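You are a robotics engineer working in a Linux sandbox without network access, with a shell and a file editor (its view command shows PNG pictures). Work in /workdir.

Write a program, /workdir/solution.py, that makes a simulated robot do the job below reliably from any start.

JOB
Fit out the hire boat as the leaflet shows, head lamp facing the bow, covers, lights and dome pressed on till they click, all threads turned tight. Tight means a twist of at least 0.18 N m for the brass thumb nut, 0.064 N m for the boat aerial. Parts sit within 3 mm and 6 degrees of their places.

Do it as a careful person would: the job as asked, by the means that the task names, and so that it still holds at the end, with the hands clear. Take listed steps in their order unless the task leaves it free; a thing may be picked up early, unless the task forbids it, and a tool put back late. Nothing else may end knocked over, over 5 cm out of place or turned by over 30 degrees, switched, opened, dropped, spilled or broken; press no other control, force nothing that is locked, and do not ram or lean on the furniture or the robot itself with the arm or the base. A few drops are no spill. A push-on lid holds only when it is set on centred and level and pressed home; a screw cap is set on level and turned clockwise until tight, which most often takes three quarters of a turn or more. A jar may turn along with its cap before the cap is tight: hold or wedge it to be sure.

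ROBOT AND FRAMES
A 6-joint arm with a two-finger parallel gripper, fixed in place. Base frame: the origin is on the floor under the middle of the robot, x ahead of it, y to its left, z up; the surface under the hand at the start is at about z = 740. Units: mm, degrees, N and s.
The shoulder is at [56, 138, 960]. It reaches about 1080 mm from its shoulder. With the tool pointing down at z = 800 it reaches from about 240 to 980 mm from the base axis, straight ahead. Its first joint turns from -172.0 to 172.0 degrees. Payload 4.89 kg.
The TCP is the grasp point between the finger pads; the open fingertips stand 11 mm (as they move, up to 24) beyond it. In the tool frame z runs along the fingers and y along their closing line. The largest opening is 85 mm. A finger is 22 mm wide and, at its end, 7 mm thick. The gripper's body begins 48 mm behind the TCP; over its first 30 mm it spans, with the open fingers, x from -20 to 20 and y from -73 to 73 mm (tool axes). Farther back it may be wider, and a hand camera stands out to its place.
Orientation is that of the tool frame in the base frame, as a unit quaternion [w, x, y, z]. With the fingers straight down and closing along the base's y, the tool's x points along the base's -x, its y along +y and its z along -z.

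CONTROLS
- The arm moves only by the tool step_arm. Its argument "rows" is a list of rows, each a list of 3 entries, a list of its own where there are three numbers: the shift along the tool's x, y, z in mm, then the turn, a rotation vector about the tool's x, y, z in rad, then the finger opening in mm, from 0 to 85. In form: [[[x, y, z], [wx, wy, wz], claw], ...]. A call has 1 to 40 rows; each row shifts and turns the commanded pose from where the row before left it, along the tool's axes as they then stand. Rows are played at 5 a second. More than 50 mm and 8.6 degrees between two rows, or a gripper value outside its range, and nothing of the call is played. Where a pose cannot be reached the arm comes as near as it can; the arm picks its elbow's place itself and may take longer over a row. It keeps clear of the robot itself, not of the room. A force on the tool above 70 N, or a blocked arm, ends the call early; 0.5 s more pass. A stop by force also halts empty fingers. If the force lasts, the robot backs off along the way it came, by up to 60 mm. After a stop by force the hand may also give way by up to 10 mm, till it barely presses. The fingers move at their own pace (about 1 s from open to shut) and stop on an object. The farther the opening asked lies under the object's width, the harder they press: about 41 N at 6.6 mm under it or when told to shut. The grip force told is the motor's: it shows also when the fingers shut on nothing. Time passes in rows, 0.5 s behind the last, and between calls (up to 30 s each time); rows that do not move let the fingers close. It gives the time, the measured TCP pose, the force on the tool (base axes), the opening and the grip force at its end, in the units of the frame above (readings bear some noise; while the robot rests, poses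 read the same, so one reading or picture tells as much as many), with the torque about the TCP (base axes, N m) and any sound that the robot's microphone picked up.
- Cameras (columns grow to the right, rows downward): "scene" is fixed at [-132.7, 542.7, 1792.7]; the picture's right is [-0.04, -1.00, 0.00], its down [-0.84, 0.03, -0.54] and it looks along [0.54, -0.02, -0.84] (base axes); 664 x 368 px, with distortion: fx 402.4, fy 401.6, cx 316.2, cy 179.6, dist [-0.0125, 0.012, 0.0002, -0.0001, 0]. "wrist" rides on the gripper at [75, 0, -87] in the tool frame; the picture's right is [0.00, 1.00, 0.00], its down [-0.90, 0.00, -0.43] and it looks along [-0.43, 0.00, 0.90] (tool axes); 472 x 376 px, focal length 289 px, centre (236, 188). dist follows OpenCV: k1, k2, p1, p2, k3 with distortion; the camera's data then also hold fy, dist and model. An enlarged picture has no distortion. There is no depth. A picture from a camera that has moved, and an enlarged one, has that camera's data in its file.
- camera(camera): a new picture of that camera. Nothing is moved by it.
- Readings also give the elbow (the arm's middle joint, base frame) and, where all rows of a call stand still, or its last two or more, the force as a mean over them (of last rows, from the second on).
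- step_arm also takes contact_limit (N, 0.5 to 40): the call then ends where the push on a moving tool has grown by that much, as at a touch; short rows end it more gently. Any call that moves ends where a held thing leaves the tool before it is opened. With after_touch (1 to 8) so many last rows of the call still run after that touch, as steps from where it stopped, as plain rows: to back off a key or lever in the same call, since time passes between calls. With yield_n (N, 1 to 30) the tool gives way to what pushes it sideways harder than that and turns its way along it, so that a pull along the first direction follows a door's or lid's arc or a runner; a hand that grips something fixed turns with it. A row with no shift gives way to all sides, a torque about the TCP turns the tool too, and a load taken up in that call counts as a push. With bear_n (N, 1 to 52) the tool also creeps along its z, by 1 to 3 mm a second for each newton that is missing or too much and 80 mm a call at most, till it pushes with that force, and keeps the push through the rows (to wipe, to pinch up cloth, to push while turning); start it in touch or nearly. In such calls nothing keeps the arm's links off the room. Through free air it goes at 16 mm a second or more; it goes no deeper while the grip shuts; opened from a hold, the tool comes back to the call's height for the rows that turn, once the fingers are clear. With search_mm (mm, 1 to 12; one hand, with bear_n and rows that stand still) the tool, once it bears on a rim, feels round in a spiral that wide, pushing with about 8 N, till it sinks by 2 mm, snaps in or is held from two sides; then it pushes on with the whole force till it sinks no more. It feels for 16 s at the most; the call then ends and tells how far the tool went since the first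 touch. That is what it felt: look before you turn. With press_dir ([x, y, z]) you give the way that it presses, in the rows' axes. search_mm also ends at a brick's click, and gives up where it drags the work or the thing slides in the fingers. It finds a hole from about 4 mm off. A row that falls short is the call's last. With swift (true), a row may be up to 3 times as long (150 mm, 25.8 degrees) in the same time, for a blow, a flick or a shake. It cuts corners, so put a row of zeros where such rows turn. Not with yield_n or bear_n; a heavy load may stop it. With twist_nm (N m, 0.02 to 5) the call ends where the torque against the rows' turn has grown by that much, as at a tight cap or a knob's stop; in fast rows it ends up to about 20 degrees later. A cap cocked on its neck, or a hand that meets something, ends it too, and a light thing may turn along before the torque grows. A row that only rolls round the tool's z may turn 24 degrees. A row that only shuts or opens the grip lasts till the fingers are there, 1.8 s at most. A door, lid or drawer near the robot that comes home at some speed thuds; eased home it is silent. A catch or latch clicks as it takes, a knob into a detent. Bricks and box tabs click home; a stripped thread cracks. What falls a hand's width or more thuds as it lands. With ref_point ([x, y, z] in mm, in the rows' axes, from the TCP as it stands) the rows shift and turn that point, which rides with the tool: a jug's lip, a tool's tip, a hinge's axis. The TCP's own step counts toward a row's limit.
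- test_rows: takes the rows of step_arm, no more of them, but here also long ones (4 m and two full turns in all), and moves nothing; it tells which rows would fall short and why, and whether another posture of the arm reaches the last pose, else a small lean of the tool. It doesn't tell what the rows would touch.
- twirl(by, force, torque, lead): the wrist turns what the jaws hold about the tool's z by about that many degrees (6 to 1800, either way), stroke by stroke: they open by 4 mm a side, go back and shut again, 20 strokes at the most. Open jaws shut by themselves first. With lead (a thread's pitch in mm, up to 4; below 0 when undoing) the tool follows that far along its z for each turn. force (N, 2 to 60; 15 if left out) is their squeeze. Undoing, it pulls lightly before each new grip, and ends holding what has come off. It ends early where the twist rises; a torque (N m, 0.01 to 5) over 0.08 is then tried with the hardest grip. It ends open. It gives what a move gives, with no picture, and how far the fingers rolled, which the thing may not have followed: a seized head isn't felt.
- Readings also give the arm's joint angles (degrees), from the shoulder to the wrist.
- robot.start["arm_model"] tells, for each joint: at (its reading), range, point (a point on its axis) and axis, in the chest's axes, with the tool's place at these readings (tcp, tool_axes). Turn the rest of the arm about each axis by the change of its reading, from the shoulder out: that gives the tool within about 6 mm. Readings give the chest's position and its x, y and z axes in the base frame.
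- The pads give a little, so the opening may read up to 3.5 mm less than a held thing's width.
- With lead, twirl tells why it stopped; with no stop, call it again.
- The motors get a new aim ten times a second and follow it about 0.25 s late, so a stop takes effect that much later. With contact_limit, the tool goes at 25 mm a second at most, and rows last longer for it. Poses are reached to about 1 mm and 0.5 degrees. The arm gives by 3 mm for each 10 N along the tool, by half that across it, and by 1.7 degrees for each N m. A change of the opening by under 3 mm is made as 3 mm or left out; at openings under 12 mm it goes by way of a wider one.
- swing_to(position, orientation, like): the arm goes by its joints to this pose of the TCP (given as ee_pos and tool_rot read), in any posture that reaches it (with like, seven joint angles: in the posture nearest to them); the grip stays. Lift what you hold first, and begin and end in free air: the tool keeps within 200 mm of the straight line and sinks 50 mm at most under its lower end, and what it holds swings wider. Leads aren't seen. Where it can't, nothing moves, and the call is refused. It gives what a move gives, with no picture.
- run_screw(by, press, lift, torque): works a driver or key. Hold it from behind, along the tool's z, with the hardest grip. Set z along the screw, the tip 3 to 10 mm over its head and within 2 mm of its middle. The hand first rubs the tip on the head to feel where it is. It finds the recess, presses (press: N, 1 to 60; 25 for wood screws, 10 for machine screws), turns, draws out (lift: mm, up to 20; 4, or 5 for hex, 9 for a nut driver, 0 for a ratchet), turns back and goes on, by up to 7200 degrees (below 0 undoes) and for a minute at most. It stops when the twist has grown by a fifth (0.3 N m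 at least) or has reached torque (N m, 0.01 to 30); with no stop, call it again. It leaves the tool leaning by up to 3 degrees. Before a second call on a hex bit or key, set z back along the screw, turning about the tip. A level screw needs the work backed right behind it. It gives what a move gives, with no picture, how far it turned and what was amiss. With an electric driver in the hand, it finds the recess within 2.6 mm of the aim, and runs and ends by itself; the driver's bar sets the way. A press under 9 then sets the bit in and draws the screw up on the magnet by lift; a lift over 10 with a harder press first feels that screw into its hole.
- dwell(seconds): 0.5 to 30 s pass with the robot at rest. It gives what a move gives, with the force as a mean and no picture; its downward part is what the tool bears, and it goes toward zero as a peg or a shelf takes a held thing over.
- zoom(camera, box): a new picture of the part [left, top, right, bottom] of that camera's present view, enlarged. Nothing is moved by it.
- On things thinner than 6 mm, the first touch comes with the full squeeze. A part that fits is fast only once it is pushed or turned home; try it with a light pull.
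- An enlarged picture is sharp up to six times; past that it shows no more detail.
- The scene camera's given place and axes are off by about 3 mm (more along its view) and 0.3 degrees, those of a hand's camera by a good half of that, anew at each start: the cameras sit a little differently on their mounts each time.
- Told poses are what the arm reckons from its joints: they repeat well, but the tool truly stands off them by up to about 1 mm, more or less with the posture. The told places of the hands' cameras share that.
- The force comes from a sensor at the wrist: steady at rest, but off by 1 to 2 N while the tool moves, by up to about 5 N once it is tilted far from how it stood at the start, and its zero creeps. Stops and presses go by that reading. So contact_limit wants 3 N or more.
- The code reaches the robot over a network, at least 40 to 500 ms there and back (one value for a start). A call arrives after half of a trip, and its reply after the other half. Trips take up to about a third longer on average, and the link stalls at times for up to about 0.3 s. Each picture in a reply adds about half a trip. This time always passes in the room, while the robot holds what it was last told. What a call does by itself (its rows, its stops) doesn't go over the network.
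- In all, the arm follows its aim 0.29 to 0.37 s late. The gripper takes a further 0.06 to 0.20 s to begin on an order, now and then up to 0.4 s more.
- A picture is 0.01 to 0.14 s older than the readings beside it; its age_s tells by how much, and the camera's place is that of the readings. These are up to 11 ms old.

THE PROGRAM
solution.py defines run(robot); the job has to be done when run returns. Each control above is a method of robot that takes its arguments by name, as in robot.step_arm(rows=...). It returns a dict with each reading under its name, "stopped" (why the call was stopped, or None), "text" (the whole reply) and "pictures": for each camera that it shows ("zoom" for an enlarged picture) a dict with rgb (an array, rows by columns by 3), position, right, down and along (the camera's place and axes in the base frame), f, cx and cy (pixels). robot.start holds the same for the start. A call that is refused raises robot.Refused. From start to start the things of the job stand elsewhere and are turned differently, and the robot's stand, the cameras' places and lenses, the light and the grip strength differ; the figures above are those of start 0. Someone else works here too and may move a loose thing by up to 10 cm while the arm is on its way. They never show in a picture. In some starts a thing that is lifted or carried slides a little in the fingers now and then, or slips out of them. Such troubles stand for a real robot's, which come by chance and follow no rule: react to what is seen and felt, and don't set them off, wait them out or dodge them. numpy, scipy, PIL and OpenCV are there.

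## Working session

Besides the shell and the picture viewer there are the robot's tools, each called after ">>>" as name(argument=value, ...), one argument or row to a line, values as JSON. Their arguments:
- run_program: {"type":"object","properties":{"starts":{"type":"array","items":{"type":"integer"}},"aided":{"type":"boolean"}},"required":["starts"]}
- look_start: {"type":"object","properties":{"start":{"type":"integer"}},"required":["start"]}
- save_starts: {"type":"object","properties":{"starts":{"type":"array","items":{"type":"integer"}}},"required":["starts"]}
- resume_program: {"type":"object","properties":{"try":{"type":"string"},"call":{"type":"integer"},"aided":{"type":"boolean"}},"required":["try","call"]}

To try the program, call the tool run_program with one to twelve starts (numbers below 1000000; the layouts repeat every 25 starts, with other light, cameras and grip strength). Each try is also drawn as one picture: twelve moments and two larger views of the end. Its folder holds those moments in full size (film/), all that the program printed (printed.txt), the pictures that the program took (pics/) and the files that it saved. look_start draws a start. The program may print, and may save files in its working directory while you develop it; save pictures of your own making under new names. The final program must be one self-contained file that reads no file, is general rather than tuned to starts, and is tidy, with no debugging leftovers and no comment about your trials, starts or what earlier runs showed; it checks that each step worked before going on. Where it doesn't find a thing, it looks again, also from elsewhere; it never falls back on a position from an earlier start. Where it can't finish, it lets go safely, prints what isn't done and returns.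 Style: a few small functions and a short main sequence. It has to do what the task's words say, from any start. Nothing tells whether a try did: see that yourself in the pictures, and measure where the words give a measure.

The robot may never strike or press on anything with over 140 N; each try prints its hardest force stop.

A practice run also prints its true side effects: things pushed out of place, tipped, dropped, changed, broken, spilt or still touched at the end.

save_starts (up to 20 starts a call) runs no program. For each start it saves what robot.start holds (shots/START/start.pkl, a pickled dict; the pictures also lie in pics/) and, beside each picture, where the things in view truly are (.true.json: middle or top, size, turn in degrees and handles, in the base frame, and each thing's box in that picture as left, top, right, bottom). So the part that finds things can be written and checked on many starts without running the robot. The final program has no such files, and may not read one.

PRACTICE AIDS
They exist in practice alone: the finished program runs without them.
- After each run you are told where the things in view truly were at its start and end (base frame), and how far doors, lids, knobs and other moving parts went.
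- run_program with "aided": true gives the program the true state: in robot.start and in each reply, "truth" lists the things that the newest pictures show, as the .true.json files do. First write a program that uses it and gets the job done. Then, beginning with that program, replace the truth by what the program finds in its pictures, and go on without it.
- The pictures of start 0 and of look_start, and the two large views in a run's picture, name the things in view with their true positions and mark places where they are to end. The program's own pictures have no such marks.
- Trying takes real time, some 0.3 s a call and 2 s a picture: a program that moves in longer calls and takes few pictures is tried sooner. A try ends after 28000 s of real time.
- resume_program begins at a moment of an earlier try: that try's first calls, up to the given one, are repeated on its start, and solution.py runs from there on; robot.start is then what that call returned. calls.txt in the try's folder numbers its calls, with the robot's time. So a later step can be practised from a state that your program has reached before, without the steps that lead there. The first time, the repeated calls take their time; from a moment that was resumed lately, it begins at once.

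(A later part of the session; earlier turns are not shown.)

```bash
cd /workdir && cat src/f_world.py
```

```text
# ---------------------------------------------------------------- finding things

STAND = Shape([lathe(*SHOULDER[:2], (120, 700), (120, 1000), sides=12)], spacing=12)
WALL = Shape([box(0, 30, 1600, 60, 0, 700)], spacing=30)


class Thing:
    """A part: loose at a pose (None while that isn't known), or mounted at a seat in the hull's frame.

    It is vouched for when a close look found it just where a glance had missed it.
    """

    def __init__(self, kind):
        self.kind, self.shape = kind, kind.bulk
        self.pose = self.seat = self.last_seen = None
        self.vouched, self.failed_grips = False, []

    def lose(self):
        if self.pose is not None:
            self.pose, self.last_seen = None, moved(self.pose, self.shape.middle)


class World:
    """Where everything on the bench is believed to be, and the shift by which the hull is yet to be towed."""

    def __init__(self):
        self.hull = self.card = self.area = None
        self.tow = np.zeros(3)
        self.things, self.ground, self.vain_searches = [Thing(step.kind) for step in STEPS], [], 0

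    def loose(self):
        return [thing for thing in self.things if thing.pose is not None]

    def missing(self):
        return [thing for thing in self.things if thing.pose is None and thing.seat is None]

    def mounted(self):
        return [thing for thing in self.things if thing.seat is not None]

    def towed(self):
        later = copy.copy(self)
        later.hull = shift(*self.tow) @ self.hull
        return later

    def has_room(self, kind, T):
        return all(gap(kind.shape, T, *body) > -4 for body in self.bodies([BOAT, CARD]))

    def bodies(self, ignore=(), hull=None):
        """Shape and pose of all that is known, with the hull and its mounted parts at that pose if one is given."""
        bodies, hull = [(STAND, np.eye(4))], self.hull if hull is None else hull
        if hull is not None and BOAT not in ignore:
            bodies.append((HULL, hull))
        if self.card is not None and CARD not in ignore:
            behind = moved(inv(self.area) @ self.card, (0, 215, 0))[1]
            bodies += [(LEAFLET, self.card), (WALL, self.area @ shift(0, behind, 0))]
        return bodies + [(thing.shape, thing.pose if thing.seat is None else hull @ thing.seat) for thing in self.things
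                         if thing not in ignore and (thing.pose is not None or thing.seat is not None)]


def level(T, z):
    return shift(*T[:2, 3], z) @ turn("z", heading(T[:, 0]))


def large_things(kind, views, area, size, others, least):
    """The likeness and pose of each such thing that one of the pictures shows clearly."""
    matches = [match(kind, T, [view], others) for view in views
               for T in guesses(kind, np.eye(4), view, area, size, uncovered(view, area[2, 3] + 1, others), 6)]
    return [(score, T) for score, T in matches if score > least]


def overviews(arm):
    """Pictures of the whole bench: from the scene camera, then from both with the arm swung about at its height."""
    start = arm.joints
    for swing in (0, -30, 30, -60, 60):
        arm.follow([arm_frames(q)[2] for q in joint_path([arm.joints, start + (swing, 0, 0, 0, 0, 0)])])
        yield [arm.look(), View(arm.robot.camera(camera="scene")["pictures"]["scene"])]


def find_boat(arm, world):
    """Find the hull, which lies along the bench or across it, and the leaflet that faces the robot from the back.

    The bench's frame has its y toward the back and its origin half a beam behind the hull's near side.
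    """
    for views in overviews(arm):
        hulls = large_things(BOAT, views, shift(0, 0, BENCH + DECK), (2200, 2200), (), 0.45)
        if hulls:
            world.hull = max(hulls, key=SCORE)[1]
            areas = [level(world.hull, BENCH) @ turn("z", 90 * k) @ shift(0, -120 * (k % 2), 0) for k in range(4)]
            cards = [(score, card, area) for area in areas if area[:2, 1] @ world.hull[:2, 3] > 0 for score, card
                     in large_things(CARD, views, area @ shift(0, 240, 0), (1400, 400), world.bodies(), 0.27)
                     if card[:3, 1] @ area[:3, 1] > 0.7]
            if cards:
                _, world.card, world.area = max(cards, key=SCORE)
                return
    raise Trouble("the hull or the leaflet can't be seen")


def calibrate(arm, world):
    """Learn how the hand's camera sits, from the hull seen under three rolls of the wrist."""
    place = SHOULDER + (world.hull[:3, 3] - SHOULDER) * min(1, 800 / stretch(world.hull[:3, 3]))
    q, views = joints_for(shift(*place[:2], BENCH + DECK + 185) @ turn("z", heading(place)) @ DOWN), []
    if q is None:
        raise Trouble("the hull is out of reach")
    for q[5] in (-120, 0, 120):
        travel(arm, world, arm_frames(q)[2])
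        views.append(arm.look())
    hull = settle(BOAT, world.hull, views, (), (25, 15, 10))
    x = fit(HULL_TOP, views, lambda x, view: view.camera @ inv(nudge(x[6:])) @ inv(view.camera) @ hull @ nudge(x[:6]),
            (10, 10, 0.7, 0.2, 0.2, 3, 2, 2, 3, 0.3, 0.3, 0.3), (8, 5, 3, 2))
    world.hull, arm.correction = hull @ nudge(x[:6]), nudge(x[6:])


def candidates(world, views, things, fallen):
    """Kinds and poses of what may be the things in the pictures, the likeliest first."""
    others, matches = world.bodies(), []
    planes = [(world.area, (1440, 800))] + [(level(world.hull, BENCH + DECK), (450, 210))] * fallen
    for view, (area, size) in itertools.product(views, planes if things else ()):
        free = uncovered(view, area[2, 3] + 2, others)
        for kind, count in collections.Counter(thing.kind for thing in things).items():
            for rest in kind.landings() if fallen else [kind.resting(kind.rest)]:
                for T in guesses(kind, rest, view, area, size, free, count + (2 if fallen else 5)):
                    score, T = match(kind, T, [view], others)
                    if score > 0.22:
                        matches.append((*(match(kind, T, views, others) if len(views) > 1 else (score, T)), kind))
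    return [(kind, T) for _, T, kind in sorted(matches, key=SCORE, reverse=True)]


def spot(world, views):
    """Give poses to those of the missing things that the pictures show at rest as they were laid out."""
    missing = world.missing()
    for kind, T in candidates(world, views, missing, False):
        thing = next((thing for thing in world.missing() if thing.kind is kind), None)
        if thing and world.has_room(kind, T) and likeness(kind, T, views, world.bodies())[0] > 0.33:
            thing.pose = T
            world.ground.append(moved(T, kind.shape.corners)[:, :2])
    if 0 < len(world.missing()) < len(missing):
        spot(world, views)


def review(world, view):
    """Give up the poses of the things that the picture should show and doesn't."""
    for thing in world.loose():
        score, share = likeness(thing.kind, thing.pose, [view], world.bodies([thing]))
        if share > 0.6 and score < 0.17 and not thing.vouched:
            thing.lose()


def look_at(arm, world, target, distance, lean=0, side=None, size=None):
    """A picture of that place, or none where the camera can't get to see it."""
    try:
        go_look(arm, world, target, distance, lean, side)
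    except Trouble:
        return []
    return [arm.look(target, size) if size else arm.look()]


def survey(arm, world):
    places = ((0, 190), (400, 130), (400, -130), (0, -190), (-400, -130), (-400, 130))
    views = [view for u, v in places for view in look_at(arm, world, moved(world.area, (u, v, 10)), 480)]
    world.card = settle(CARD, world.card, views, world.bodies([CARD]), (25, 15, 8, 4))
    world.ground += [moved(T, shape.corners)[:, :2] for shape, T in ((HULL, world.hull), (LEAFLET, world.card))]
    spot(world, views)


def check_hull(arm, world):
    """Look at the whole hull from above, since it slides when it is pushed."""
    def fitted(offset, yaw):
        start = shift(*offset) @ level(world.hull, BENCH + DECK) @ turn("z", yaw)
        T = settle(BOAT, start, [view], world.bodies([BOAT], start), (12, 8, 5, 3))
        parts = [borne(thing.kind.shape, T @ thing.seat, view, world.bodies([thing], T), 40, PLAY)
                 for thing in world.mounted()]
        return np.concatenate([borne(HULL_TOP, T, view, world.bodies([BOAT], T), 250), *parts]).mean(), T
    for view in look_at(arm, world, world.hull[:3, 3], 420):
        for radii, yaws, least in (((0, 14), (0,), 0.7), (range(0, 120, 17), (-8, 0, 8), 0.6)):
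            offsets = np.vstack([ring(0, 0, radius, 0, 1 + radius // 3) for radius in radii])
            score, T = max(itertools.starmap(fitted, itertools.product(offsets, yaws)), key=SCORE)
            if score > least:
                world.hull = T
                break


def examine(arm, world, thing, guess):
    """Tell from close pictures all round whether and how a missing thing lies at about that pose."""
    kind, radius, middle = thing.kind, thing.shape.radius, moved(guess, thing.shape.middle)
    views = [view for side in (0, 90, 180, 270)
             for view in look_at(arm, world, middle, max(260, 2.4 * radius), 44, side, 1.2 * radius + 25)]
    T = lie_of(kind, views, shift(*middle[:2], bottom(kind.shape, guess)), world.bodies())
    if T is not None and world.has_room(kind, T) and likeness(kind, T, views, world.bodies())[0] > 0.3:
        thing.vouched = thing.last_seen is not None and norm(moved(T, thing.shape.middle) - thing.last_seen) < 4
        thing.pose = T
        world.ground.append(moved(T, thing.shape.middle)[:2])


def search(arm, world, kinds):
    """Look for things that have just gone missing and for those of the kinds: near at first, then everywhere."""
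    def wanted():
        return [thing for thing in world.missing() if thing.last_seen is not None or thing.kind in kinds]
    places = [(thing.last_seen, distance, lean) for distance, lean in ((400, 0), (320, 30))
              for thing in wanted() if thing.last_seen is not None]
    places += [(moved(world.hull, (x, 0, 15 - DECK)), 330, 56, heading(world.hull[:, 0]) + side)
               for x, side in ((190, 55), (190, 125), (-220, -90))]
    slope = (24, 135 * world.vain_searches) if world.vain_searches else ()
    places += [(moved(world.area, (u, v, 10)), 400, *slope) for v, sign in ((-190, 1), (190, -1), (0, 1))
               for u in np.linspace(-520, 520, 5) * sign]
    examined = collections.defaultdict(list)
    for view in (view for place in places if wanted() for view in look_at(arm, world, *place)):
        review(world, view)
        for kind, T in candidates(world, [view], wanted(), True):
            thing, middle = next((thing for thing in wanted() if thing.kind is kind), None), moved(T, kind.shape.middle)
            if thing and world.has_room(kind, T) and all(norm(middle - other) > 15 for other in examined[kind]):
                examined[kind].append(middle)
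                examine(arm, world, thing, T)
    world.vain_searches += bool(wanted())
    for thing in world.missing():
        thing.last_seen = None
```

```bash
cd /workdir && cat src/g_plan.py
```

```text
# ---------------------------------------------------------------- choosing grips

STAND_OFF = 100
MOST_LEAN = 62

# tool is the hand's pose in the thing's frame once the pads lie flat on it, entry its pose before they close.
Grip = collections.namedtuple("Grip", "cost tool entry width skew")


def lean(tool):
    return math.degrees(math.acos(np.clip(-tool[2, 2], -1, 1)))


def slant(tool):
    """The cost of holding the hand at that lean."""
    return lean(tool) / 3 + lean(tool) ** 2 / 100


def workable(kind, T, grip):
    """Whether, with the thing resting at T, the fingers come from above, close fairly level and clear the ground."""
    tool = T @ grip.tool
    return (lean(tool) < MOST_LEAN and abs(tool[2, 1]) < 0.5
            and bottom(hand(round(grip.width)), tool) > bottom(kind.shape, T) + 0.8)


@functools.lru_cache(None)
def all_grips(kind):
    """Lists of grips that differ only in where on the pads the hold comes to lie."""
    found = []
    for rank, (frame, width) in enumerate(kind.holds):
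        for flip, tilt, depth in itertools.product((0, 180), range(-180, 180, 15), (13, 10, 7, 4, 0)):
            centred = turn("z", flip) @ frame @ turn("y", tilt) @ DOWN @ shift(0, 0, depth - fingertip(width))
            tools = {offset: centred @ shift(offset, 0, 0) for offset in (0, -7, 7)}
            found.append([Grip(13 - depth + abs(offset) + 2 * rank, tool, tool, width, 0)
                          for offset, tool in tools.items()])
    return found


def grips(kind, *rests):
    """The ways to hold such a thing that work in each of those resting poses."""
    firsts = (next((grip for grip in alike if all(workable(kind, T, grip) for T in rests)), None)
              for alike in all_grips(kind))
    return list(filter(None, firsts))


def forward_grips(kind, T):
    """Rotations that bring a thing resting at T nearer to upright, each with the grips that serve for it."""
    if T[2, 2] > 0.9:
        most_lean = 1 if kind in (NUT, AERIAL) else 16
        return [(np.eye(4), [grip for grip in grips(kind, T) if lean(grip.tool) < most_lean])]
    sides = [TOPPLED[0] @ turn("z", bearing) for bearing in range(0, 360, 90 if kind.period else 180)]
    rests = map(kind.resting, [np.eye(4)] if T[2, 2] > -0.5 else filter(kind.steady, sides))
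    return [(rest, grips(kind, T, rest)) for rest in sorted(rests, key=lambda rest: moved(rest, kind.shape.middle)[2])]


def entries(kind, T, choices, most_skew=0):
    """The grips from all sides of a round thing, or with the hand so far off square that the thing has to give way."""
    if not kind.period and abs(T[2, 2]) > 0.9:
        return [grip._replace(entry=turn("z", spin) @ grip.tool) for grip in choices for spin in range(0, 180, 15)]
    return [grip._replace(cost=grip.cost + abs(skew) / 2, skew=skew,
                          entry=inv(T) @ about(pads, turn("z", skew)) @ T @ grip.tool)
            for grip in choices for pads in [moved(T @ grip.tool, (0, 0, fingertip(grip.width) - 6))]
            for skew in range(-most_skew, most_skew + 1, 15)]


def hauling_grips(world, thing):
    """The grips that lift the thing as it lies; the longer it is, the less they may lean or be off square."""
    def can_swing(grip):
        swung = T @ grip.entry @ inv(grip.tool)
        return small or not grip.skew or all(gap(thing.shape, swung, *body) > 2 for body in world.bodies([thing]))
    kind, T, small, long = thing.kind, thing.pose, thing.shape.radius < 25, thing.shape.radius > 120
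    choices = [grip for grip in grips(kind, T) if not long or lean(T @ grip.tool) < 16]
    return list(filter(can_swing, entries(kind, T, choices, 90 if small else 0 if long else 30)))


def span(kind, grip):
    """The opening at which the pads first touch the thing."""
    if grip.width < 5 or not grip.skew:
        return grip.width + 0.4 * abs(grip.skew)
    points = moved(inv(grip.entry), np.r_[kind.shape.sparse, kind.skin])
    between_pads = within(points, (-13, -60, -60), (13, 60, fingertip(grip.width) + 2))
    return 2 * abs(between_pads[:, 1]).max(initial=grip.width / 2)


def crowding(world, tools, opening, load=(), ignore=()):
    """A cost that grows as the robot comes near things at these tool poses, endless where it can't be there."""
    nearest = FAR
    for tool in tools:
        q = joints_for(tool)
        nearest = -FAR if q is None else min(nearest, clearance(world, q, opening, load, ignore))
        if nearest < 1.5:
            return math.inf
    return max(0, 5 - nearest) ** 2 + max(0, 10 - nearest) / 5


def cheapest(options, extra):
    """Of (cost, option) pairs the one that costs least with its extra cost added."""
    best = math.inf, None
    for cost, option in sorted(options, key=SCORE):
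        if cost + 2 >= best[0]:
            break
        cost += extra(option)
        if cost < best[0]:
            best = cost, option
    return best


def backed(tool, *distances):
    return [tool @ shift(0, 0, -distance) for distance in distances]


def lifted(tool, *heights):
    return [shift(0, 0, height) @ tool for height in heights]


def released(width):
    return min(85, max(width + 8, 14))


def placing(world, thing, in_hand, width, targets, hover):
    """The cost and the best of the (cost, pose) targets for setting down a thing that is held so."""
    def extra(target):
        tool = target @ inv(in_hand)
        cost = crowding(world, backed(tool, 0, 20, 50, 80), released(width), ignore=[thing])
        if cost < math.inf:
            cost = max(cost, crowding(world, [tool], width, ignore=[thing]),
                       crowding(world, lifted(tool, hover), width, [(thing.shape, in_hand)], [thing]))
        return cost
    options = []
    for cost, target in targets:
        q = joints_for(target @ inv(in_hand)) if lean(target @ inv(in_hand)) < MOST_LEAN else None
        if q is not None:
            options.append((cost + slant(target @ inv(in_hand)) / 2 + abs(q[5]) / 60, target))
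    return cheapest(options, extra)


def drawing_out(world, thing, tool):
    """The level shift toward the wrist after which the hull no longer juts over the thing, or None."""
    for length in (0, 30, 50, 70, 90, 120):
        way = -length * tool[:3, 2] * (1, 1, 0)
        room = min(gap(thing.shape, T, HULL, world.hull) for T in lifted(shift(*way) @ thing.pose, 0, 25, 50))
        if room > (3 if length else -1.5) or bottom(thing.shape, thing.pose) > BENCH + 20:
            return way
    return None


def opening_for(world, thing, grip):
    """The cost and the opening with which the hand can come in for that grip."""
    tool = thing.pose @ grip.entry
    way = drawing_out(world, thing, tool)
    if way is None:
        return math.inf, None
    closed = crowding(world, [tool, *lifted(shift(*way) @ tool, 20)], grip.width, ignore=[thing])
    options = [(cost, min(85, max(14, span(thing.kind, grip) + play)))
               for cost, play in ((0, 20), (2, 12), (4, 7)) if closed < math.inf]
    return cheapest(options, lambda opening: max(closed, crowding(world, backed(tool, 0, 20, 50, STAND_OFF), opening)))


def choose_grip(arm, world, thing, choices, targets, hover):
    """The best of the grips by which the thing can be taken and set down at one of the targets, or None."""
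    options, placings = [], {}
    for grip in choices:
        q = joints_for(thing.pose @ grip.entry)
        if q is not None:
            failures = sum(abs(grip.entry - entry)[:3, :3].max() < 0.2 for entry in thing.failed_grips)
            cost = grip.cost + slant(thing.pose @ grip.entry) + abs(q[5] - arm.joints[5]) / 50 + 6 * failures
            options.append((cost, grip))

    def extra(grip):
        key = grip.tool.tobytes()
        cost = opening_for(world, thing, grip)[0] if placings.get(key, 0) < math.inf else math.inf
        if cost < math.inf and key not in placings:
            placings[key] = placing(world, thing, inv(grip.tool), grip.width, targets, hover)[0]
        return cost + placings.get(key, 0)
    return cheapest(options, extra)[1]


def seats(world, step):
    """The poses in which the step's part may be mounted."""
    return [(0, world.hull @ shift(*step.seat) @ turn("z", yaw)) for yaw in range(0, 360, step.kind.period or 15)]


def handiness(world, thing, rest):
    """A test of whether the thing, resting so at some pose, has room and can be taken by a grip that leads on."""
    useful = [grip for _, choices in forward_grips(thing.kind, rest) for grip in choices
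              if rest[2, 2] < 0.9 or lean(grip.tool) < 5 and grip.width == thing.kind.holds[0][1]
              if gap(hand(round(released(grip.width))), grip.tool, thing.shape, np.eye(4)) > 1.5]
    distinct = {(grip.tool[:3, :3].round(2) + 0).tobytes(): grip
                for grip in sorted(useful, key=lambda grip: -grip.cost)}
    samples = entries(thing.kind, rest, distinct.values())
    samples = samples[::len(samples) // 24 + 1]

    def handy(T):
        return min(gap(thing.shape, T, *body) for body in world.bodies([thing])) > 14 and any(
            crowding(world, backed(T @ grip.entry, 4, 40, STAND_OFF), min(85, grip.width + 24), ignore=[thing]) < 2
            for grip in samples)
    return handy


def on_bench(world, places, margin=5):
    """Those of the places that lie among the places where things are known to have stood, by that margin."""
    ground = ConvexHull(np.vstack(world.ground)).equations
    return places[(places[:, :2] @ ground[:, :2].T + ground[:, 2]).max(1) < -margin]


def strain(place):
    """The cost of a place that lies far out in the arm's reach."""
    return max(0, stretch(place) - 680) / 10


def parking(world, thing, near, rotation):
    """Targets (cost, pose) on the bench near that point that are handy once the hull has been towed."""
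    def remoteness(place):
        return norm(place[:2] - near[:2]) / 30 + strain(place)

    def empty(place):
        return min(shape.distance(moved(inv(T), [place + (0, 0, 30)])) for shape, T in bodies) >= FAR
    rest, targets = thing.kind.resting(pose(rotation[:3, :3])), []
    bodies = [*world.bodies([thing]), (HULL, world.towed().hull)]
    handy, round_ = handiness(world.towed(), thing, rest), thing.kind.period == 0 and abs(rest[2, 2]) > 0.9
    grid = np.array([(x, y, 0) for x in range(-680, 681, 40) for y in range(-680, 681, 40)])
    for place in sorted(on_bench(world, np.r_[near[:2], BENCH] + grid), key=remoteness):
        if len(targets) < 60 and empty(place):
            poses = [shift(*place) @ turn("z", yaw) @ rest for yaw in range(0, 360, 30)]
            poses = poses * bool(handy(poses[0])) if round_ else filter(handy, poses)
            targets += [(remoteness(place), T) for T in poses]
    return targets


def dragging(world, thing):
    """The closed hand's pose on the thing's top and the shift that draws it to where it has more room, or None."""
    def room(way):
        return min(gap(thing.shape, shift(*way) @ thing.pose, *body) for body in world.bodies([thing]))

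    def best_tool(way):
        return cheapest(tools, lambda tool: crowding(world, backed(shift(*way) @ tool, 0, 55), 0, ignore=[thing]))

    def extra(way):
        if any(room(way * share) < min(room(0 * way), 3) - 1.5 for share in np.linspace(0.1, 1, 10)):
            return math.inf
        return FAR - room(way) + 30 * (not handy(shift(*way) @ thing.pose)) + best_tool(way)[0]
    handy = handiness(world, thing, thing.pose)
    middle, skin = moved(thing.pose, thing.shape.middle), moved(thing.pose, thing.kind.skin)
    crest = skin[skin[:, 2] > skin[norm(skin[:, :2] - middle[:2], axis=1) < 25, 2].max() - 1]
    top = crest[np.argsort(norm(crest - middle, axis=1))[:8]].mean(0)
    tools = [shift(*top) @ turn("z", bearing) @ turn("y", tilt) @ DOWN @ shift(11 * np.sign(tilt), 0, -fingertip(0))
             for bearing in range(0, 360, 15) for tilt in range(-45, 61, 15)]
    tools = [(slant(tool) + crowding(world, backed(tool, 0, 30, STAND_OFF), 0, ignore=[thing]), tool) for tool in tools]
    places = np.vstack([ring(*middle[:2], length, middle[2], 18) for length in (20, 35, 50, 75, 110)])
    ways = [(norm(place - middle) / 10 + 2 * strain(place), place - middle) for place in on_bench(world, places)]
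    way = cheapest(ways, extra)[1]
    return None if way is None else (best_tool(way)[1], way)


def parking_grip(arm, world, thing, choices, rotation):
    targets = parking(world, thing, thing.pose[:3, 3], rotation) if choices else []
    return choose_grip(arm, world, thing, choices, targets, 30)


def plan(arm, world, step):
    """A part for the step, a grip (None if there is none), and the rotation to park it with (None to mount it)."""
    kind, things = step.kind, [thing for thing in world.loose() if thing.kind is step.kind]
    if not things:
        raise Trouble("it can't be found")
    for thing in sorted(things, key=lambda thing: -round(thing.pose[2, 2])):
        for rotation, choices in forward_grips(kind, thing.pose):
            choices = entries(kind, thing.pose, choices)
            if thing.pose[2, 2] > 0.9:
                grip, rotation = choose_grip(arm, world, thing, choices, seats(world, step), step.entry + 25), None
            else:
                grip = parking_grip(arm, world, thing, choices, rotation)
            if grip:
                return thing, grip, rotation
    for thing in things:
        grip = parking_grip(arm, world, thing, hauling_grips(world, thing), thing.pose)
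        if grip:
            return thing, grip, thing.pose
    return things[0], None, None


def overreach(hull):
    """How much too far out the farthest seat lies with the hull at that pose; threads need the hand upright."""
    return max(stretch(moved(hull, step.seat)) - (865 if step.twist else 895) for step in STEPS)


def in_the_way(world, way):
    """The loose things that the hull would come near if it were shifted so."""
    lane = [shift(*way * share) @ world.hull for share in (0.25, 0.5, 0.75, 1)]
    return [thing for thing in world.loose() if min(gap(thing.shape, thing.pose, HULL, T) for T in lane) < 20]


def towing(world):
    """The shift that brings the hull's seats within reach with the least ado; none if they are, or if none does."""
    def extra(way):
        hull = shift(*way) @ world.hull
        borne_up = len(on_bench(world, moved(hull, rect(0, 0, 280, 140, 0)))) == 4
        if not borne_up or gap(HULL, hull, LEAFLET, world.card) < 20:
            return math.inf
        return 8 * len(in_the_way(world, way))
    ways = [way for length in range(30, 300, 15) for way in ring(0, 0, length, 0, 48)
            if overreach(shift(*way) @ world.hull) < -20] if overreach(world.hull) > 0 else []
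    way = cheapest([(norm(way) / 10, way) for way in ways], extra)[1]
    return np.zeros(3) if way is None else way
```

```bash
cd /workdir && cat src/h_work.py
```

```text
# ---------------------------------------------------------------- handling

SLIDES = [(0, 6, 0), (0, 12, 0), (6, 2, 0), (-6, 2, 0), (0, 3, 10), (0, 3, -10)]


def sighting(arm, kind, T):
    """An enlarged picture of a thing that is expected at that pose."""
    return arm.look(moved(T, kind.shape.middle), kind.shape.radius * 1.15 + 8)


def confirm(arm, world, thing):
    """Check from here that the thing and its neighbours are where they were seen, and sharpen its pose."""
    missing = world.missing()
    review(world, arm.look())
    if thing.pose is not None:
        score, T = match(thing.kind, thing.pose, [sighting(arm, thing.kind, thing.pose)], world.bodies([thing]), 0.1)
        if score > 0.3 and norm(between(thing.pose, T)[3:]) < 90:
            thing.pose = T
        elif not thing.vouched:
            thing.lose()
    if world.missing() != missing:
        raise Trouble("something isn't where it was seen")


def pick(arm, world, thing, grip):
    """Take the thing by that grip and lift it."""
    planned, arm.opening = thing.pose, opening_for(world, thing, grip)[1]
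    travel(arm, world, *backed(planned @ grip.entry, STAND_OFF))
    confirm(arm, world, thing)
    above, tool, opening = arm.tool, thing.pose @ grip.entry, opening_for(world, thing, grip)[1]
    if opening is None or abs(between(above @ shift(0, 0, STAND_OFF), tool)).max() > 20:
        raise Trouble("it lies otherwise than planned for")
    arm.opening, way = opening, drawing_out(world, thing, tool)
    clear = min(STAND_OFF, fingertip(opening) + 12 - bottom(thing.shape, inv(grip.entry)))
    thing.lose()
    thing.failed_grips.append(grip.entry)
    if arm.follow(backed(tool, clear), pace=25) or arm.follow([tool], pace=4, contact_limit=5):
        arm.follow([*backed(arm.tool, clear), above], pace=25)
        raise Trouble("the fingers met something")
    arm.follow([tool])
    arm.grip(0)
    if not max(grip.width - 4.5, 1) < arm.width < span(thing.kind, grip) + 3:
        arm.grip(opening)
        arm.follow([above], pace=25)
        raise Trouble("the fingers did not close on it")
    arm.held, arm.hold, arm.in_hand = thing, grip._replace(width=max(grip.width, arm.width)), inv(grip.tool)
    if way.any():
        arm.follow(lifted(arm.tool, 2) + lifted(shift(*way) @ arm.tool, 2), pace=5)
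    arm.follow([[T for T in lifted(arm.tool, 0, 10, 20, 40, 60) if joints_for(T, 3) is not None][-1]], pace=10)
    if thing.kind is LAMP and not grip.skew:
        face_lamp(arm, world)
    view = gauge(arm, world, [inv(grip.entry)] if grip.skew else [])
    if support(thing.kind.shape, view.tool @ arm.in_hand, view) < 0.4 and len(thing.failed_grips) < 3:
        set_down(arm, tool)
        raise Trouble("it can't be made out in the fingers")
    thing.failed_grips.pop()


def gauge(arm, world, also=()):
    """Measure in a picture how the thing sits in the fingers; it may also sit in one of the given poses."""
    shape, pads, others = arm.held.kind.shape, shift(0, 0, fingertip(arm.width) - 8), world.bodies()
    view, roll = sighting(arm, arm.held.kind, arm.tool @ arm.in_hand), 0.02 if arm.hold.width > 5 else 0.5

    def fitted(start, pitch):
        def place(x, _=None):
            return view.tool @ pads @ nudge(x) @ inv(pads) @ start
        T = place(fit(shape, [view], place, (4, 0.5, 3, roll, pitch, 0.02), (4, 3, 2, 1.5, 1), others))
        slide = norm(between(inv(arm.in_hand) @ pads, inv(T) @ view.tool @ pads)[:3])
        return support(shape, T, view, others) - pitch / 150 - min(slide, 6) / 50, inv(view.tool) @ T
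    fits = [(max(0.24, support(shape, view.tool @ arm.in_hand, view, others) - 0.04), arm.in_hand)]
    fits += [fitted(start, pitch) for start in (arm.in_hand, *also) for pitch in (0.01, 5)]
    if max(score for score, _ in fits) < 0.75:
        fits += [fitted(pads @ nudge((x, 0, z, 0, pitch, 0)) @ inv(pads) @ arm.in_hand, 5) for x, z, pitch in SLIDES]
    arm.in_hand = max(fits, key=SCORE)[1]
    return view


def face_lamp(arm, world):
    """Tell the held lamp's front from its back by whether the camera sees the lenses."""
    ahead, aside, _ = (inv(arm.in_hand) @ CAMERA)[:3, 3]
    if abs(ahead) > 30 > abs(aside):
        arm.in_hand = arm.in_hand @ turn("z", 180 * (ahead > 0))
        view = gauge(arm, world)
        if support(Shape(LENSES), view.tool @ arm.in_hand @ turn("z", 180), view) > 0.4:
            arm.in_hand = arm.in_hand @ turn("z", 180)


def relocate(arm, world):
    """Fit the hull anew to a picture from here, which takes out the arm's own errors."""
    view = arm.look()
    view.margin, others = 2.5, world.bodies([BOAT]) + [(shape, view.tool @ T) for shape, T in arm.load()]
    for reaches in ((), (12, 8, 5), (40, 25, 15, 8, 5)):
        hull = settle(BOAT, level(world.hull, BENCH + DECK), [view], others, reaches)
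        spread = np.array((1.5, 1.5, 1, 0.15, 0.15, 0.4)) * (2 if reaches else 1)
        hull = hull @ nudge(fit(HULL_TOP, [view], lambda x, _: hull @ nudge(x), spread, (4, 3, 2, 1.5), others))
        if support(HULL_TOP, hull, view, others) > 0.45:
            world.hull = hull
            return
    raise Trouble("the hull isn't where it was seen")


def let_go(arm):
    arm.held = None
    arm.grip(released(arm.hold.width))


def withdraw(arm):
    """Draw the fingers back; a hand that leans far goes out nearly level, from under what juts out."""
    way = -arm.tool[:3, 2] * (1, 1, 0.3 if lean(arm.tool) > 50 else 1)
    arm.follow([shift(*25 * way) @ arm.tool], pace=10)
    arm.follow(backed(arm.tool, 55))


def set_down(arm, tool):
    """Lower the held thing till it bears, with the tool at about that pose, and let go of it."""
    if not arm.follow(lifted(tool, 5), pace=5, contact_limit=7):
        arm.follow(lifted(tool, -10), pace=1, contact_limit=3)
    let_go(arm)
    withdraw(arm)


def bring(arm, world, targets, hover, leeway):
    """Carry the held thing to that height over the best of the targets, and return that target.

    Where it has slid in the fingers by less than the leeway, the room for the grip as planned will do.
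    """
    for in_hand in (arm.in_hand, inv(arm.hold.tool)):
        target = placing(world, arm.held, in_hand, arm.hold.width, targets, hover)[1]
        if target is not None and abs(between(in_hand, arm.in_hand)).max() < leeway:
            travel(arm, world, *lifted(target @ inv(arm.in_hand), hover))
            return target
    raise Trouble("it can't be set down as it is held")


def park(arm, world, rotation):
    """Set the held thing down on the bench, turned like that, and see how it has come to lie."""
    thing = arm.held
    target = bring(arm, world, parking(world, thing, thing.last_seen, rotation), 30, 45)
    gauge(arm, world)
    set_down(arm, target @ inv(arm.in_hand))
    thing.last_seen, thing.failed_grips = moved(target, thing.shape.middle), []
    examine(arm, world, thing, target)
    thing.vouched = False


def drag(arm, world, thing):
    """Draw a thing that can't be gripped out to a freer place, with the closed fingers bearing on its top."""
    tool, way = dragging(world, thing) or (None, None)
    if tool is None:
        raise Trouble("there is no way to take it")
    planned, arm.opening = thing.pose, 0
    travel(arm, world, *backed(tool, STAND_OFF))
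    confirm(arm, world, thing)
    if abs(between(planned, thing.pose)).max() > 4:
        raise Trouble("it lies otherwise than planned for")
    thing.lose()
    arm.follow(backed(tool, 15), pace=25)
    arm.follow([tool, *lifted(tool, -5)], pace=1, contact_limit=3)
    arm.follow([shift(*way) @ arm.tool], pace=4, bear_n=6, press_dir=(-arm.tool[2, :3]).tolist())
    withdraw(arm)


def tow(arm, world):
    """Draw the hull along by the wall between the power packs' pockets."""
    tools = [world.hull @ shift(-30, 0, fingertip(5) - 15) @ turn("z", yaw) @ DOWN for yaw in (90, 270)]
    tool = cheapest([(0, tool) for tool in tools], lambda tool: crowding(world, backed(tool, 30, 60), 30))[1]
    if tool is None:
        raise Trouble("it is out of reach")
    arm.opening = 30
    travel(arm, world, *backed(tool, 60))
    if not arm.follow([tool], pace=4, contact_limit=5):
        arm.grip(0)
        if 1 < arm.width < 9:
            arm.follow([shift(*world.tow) @ tool], pace=5, contact_limit=25)
            world.hull = level(arm.tool @ inv(tool) @ world.hull, BENCH + DECK)
        arm.grip(30)
    withdraw(arm)


def blindness(arm, world, T):
    """The cost of what the camera would miss of the held part and of the deck, with the part at that pose."""
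    view = View(arm.lens, arm.correction, arm.width, T @ inv(arm.in_hand))
    view.margin, others, shape = 4, world.bodies([BOAT]), arm.held.kind.shape
    shown, whole = (len(view.edges(shape, T, bodies, 5000)[0]) for bodies in (others, ()))
    normals = view.edges(HULL_TOP, world.hull, [*others, (shape, T)], 5000)[2]
    return 40 * (1 - shown / max(whole, 1)) + 400 / (np.linalg.eigvalsh(normals.T @ normals)[0] + 10)


def align(arm, world, seat, height):
    """Bring the held part to that height over its seat; returns the tool's pose with the part seated."""
    for _ in range(4):
        gauge(arm, world)
        relocate(arm, world)
        tool = world.hull @ seat @ inv(arm.in_hand)
        error = between(arm.tool @ arm.in_hand, shift(0, 0, height) @ world.hull @ seat)
        arm.follow(lifted(tool, height), pace=10)
        if norm(error[:2]) < 0.6 and abs(error[2]) < 3 and norm(error[3:]) < 0.8:
            break
    return tool


def lower(arm, tool, step):
    """Whether the part gets down to its seat, with the tool at that pose; if it bears early, feel for the way in."""
    def height():
        return arm.tool[2, 3] - tool[2, 3]
    arm.follow(lifted(tool, -3), pace=3, contact_limit=5)
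    for attempt in range(3):
        if height() > step.slack:
            arm.bear(10, **({} if attempt == 0 and height() < step.entry - 10 else {"search_mm": 3.5}))
            arm.bear(1)
            arm.follow(lifted(arm.tool, -3 - height()), pace=2, contact_limit=5)
    return height() < step.slack


def upright_at(arm, point):
    """The tool's pose at that point with the fingers straight down, headed as they are now."""
    return shift(*point) @ turn("z", heading(arm.tool[:, 1]) - 90) @ DOWN


def press(arm, forces):
    """Push ever harder till a click is heard, then ease off."""
    for force in forces:
        if not arm.clicked:
            arm.bear(force)
    arm.bear(1)


def click(arm, world, thing):
    """Press the part home: while it is held, then if need be with the fingertips on its top."""
    press(arm, (16, 24, 32))
    top = moved(world.hull @ thing.seat, (0, 0, thing.shape.high[2] + fingertip(0)))
    tool = upright_at(arm, (*(arm.tool @ arm.in_hand)[:2, 3], top[2]))
    let_go(arm)
    withdraw(arm)
    for _ in range(2):
        if not arm.clicked:
            arm.grip(0)
            arm.follow(lifted(tool, 12), pace=20)
            arm.follow(lifted(tool, -4), pace=2, contact_limit=5)
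            press(arm, (30, 42, 52, 52))
            withdraw(arm)
    if not arm.clicked:
        raise Trouble("no click was heard")


def tighten(arm, twist):
    """Turn the part, from straight above its axis, till the twist rises at once on a further try."""
    axis = moved(arm.tool @ arm.in_hand, (0, 0, inv(arm.in_hand)[2, 3]))
    let_go(arm)
    arm.follow([upright_at(arm, axis)], pace=2)
    for _ in range(8):
        reply = arm.robot.twirl(by=1080, force=20, torque=1.5 * twist, lead=0.8)
        tight = "twist" in (arm.note(reply) or "") and float(re.search(r"rolled: (\S+)", reply["text"])[1]) < 60
        if tight:
            break
    let_go(arm)
    withdraw(arm)
    if not tight:
        raise Trouble("it doesn't get tight")


def seated(arm, world, thing):
    """Whether a picture from here shows the part on its seat, or else closer ones after a new look at the hull."""
    def shown(view):
        T, others = world.hull @ thing.seat, world.bodies([thing])
        offset = fit(shape, [view], lambda x, _: shift(*x) @ T, (1, 1, 1), (3, 2, 1.5, 1), others)
        return norm(offset) < 6 and support(shape, shift(*offset) @ T, view, others) > 0.35
    shape = thing.kind.shape
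    if shown(sighting(arm, thing.kind, world.hull @ thing.seat)):
        return True
    check_hull(arm, world)
    middle = moved(world.hull @ thing.seat, shape.middle)
    return any(shown(view) for side in (0, 120, 240)
               for view in look_at(arm, world, middle, 300, 30, side, shape.radius + 20))


def mount(arm, world, step):
    """Put the held part on its seat and fix it there."""
    thing, hover = arm.held, step.entry + 25
    targets = [(blindness(arm, world, shift(0, 0, step.entry + 6) @ T), T) for _, T in seats(world, step)]
    seat = inv(world.hull) @ bring(arm, world, targets, hover, 5)
    for _ in range(2):
        tool, arm.clicked = align(arm, world, seat, step.entry + 6), False
        if lower(arm, tool, step):
            break
        arm.follow(lifted(arm.tool, tool[2, 3] + hover - arm.tool[2, 3]), pace=8)
    else:
        raise Trouble("it doesn't go in")
    thing.seat = seat
    if step.twist:
        tighten(arm, step.twist)
    elif step.click:
        click(arm, world, thing)
    else:
        let_go(arm)
        withdraw(arm)
    if not seated(arm, world, thing):
        thing.seat, thing.last_seen = None, (world.hull @ seat)[:3, 3]
        raise Trouble("it isn't on its seat")


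def move_aside(arm, world, thing, grip, rotation):
    """Park the thing by that grip, turned like that, or drag it where there is no grip."""
    if grip is None:
        drag(arm, world, thing)
    else:
        pick(arm, world, thing, grip)
        park(arm, world, rotation)


def bring_hull_near(arm, world):
    """Whether the hull needs no towing; else move a thing out of its way or, with the way clear, tow it."""
    search(arm, world, [])
    world.tow = towing(world)
    if not world.tow.any():
        return True
    thing = next(iter(in_the_way(world, world.tow)), None)
    if thing:
        grip = parking_grip(arm, world, thing, hauling_grips(world, thing), thing.pose)
        move_aside(arm, world, thing, grip, thing.pose)
    else:
        tow(arm, world)
    return False


def fit_part(arm, world, step):
    """Whether the step's part could be mounted; else it is brought nearer, upright or out of a tight spot."""
    search(arm, world, [step.kind])
    thing, grip, rotation = plan(arm, world, step)
    if grip is None or rotation is not None:
        move_aside(arm, world, thing, grip, rotation)
        return False
    pick(arm, world, thing, grip)
    mount(arm, world, step)
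    return True


def persist(arm, world, name, work, *details):
    """Repeat the work, each time with the hand empty and the hull located, till it tells that it is done."""
    troubles, mounted = collections.Counter(), world.mounted()
    for _ in range(20):
        try:
            if arm.held:
                park(arm, world, arm.tool @ arm.in_hand)
            check_hull(arm, world)
            if work(arm, world, *details):
                return
        except (Trouble, arm.robot.Refused) as trouble:
            print(f"{name}: {trouble}")
            troubles[str(trouble)] += 1
            if max(troubles.values()) > 5 or world.mounted() != mounted:
                raise
    raise Trouble("too many tries")


def stand_clear(arm, world):
    """Set down what is still held, and raise the hand."""
    with contextlib.suppress(Trouble):
        if arm.held:
            park(arm, world, arm.tool @ arm.in_hand)
    with contextlib.suppress(Trouble):
        if arm.held:
            set_down(arm, shift(0, 0, BENCH - arm.tool[2, 3]) @ arm.tool)
    arm.follow([arm_frames(q)[2] for q in ascent(arm.joints, [(hand(85), np.eye(4))], BENCH + 280)])


def run(robot):
    arm, world, todo = Arm(robot), World(), list(STEPS)
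    try:
        find_boat(arm, world)
        calibrate(arm, world)
        survey(arm, world)
        search(arm, world, [step.kind for step in STEPS])
        persist(arm, world, BOAT.name, bring_hull_near)
        while todo:
            persist(arm, world, todo[0].kind.name, fit_part, todo[0])
            todo.pop(0)
    except (Trouble, robot.Refused) as trouble:
        print(f"Stopped: {trouble}. Not done: {', '.join(step.kind.name for step in todo)}.")
    stand_clear(arm, world)
```

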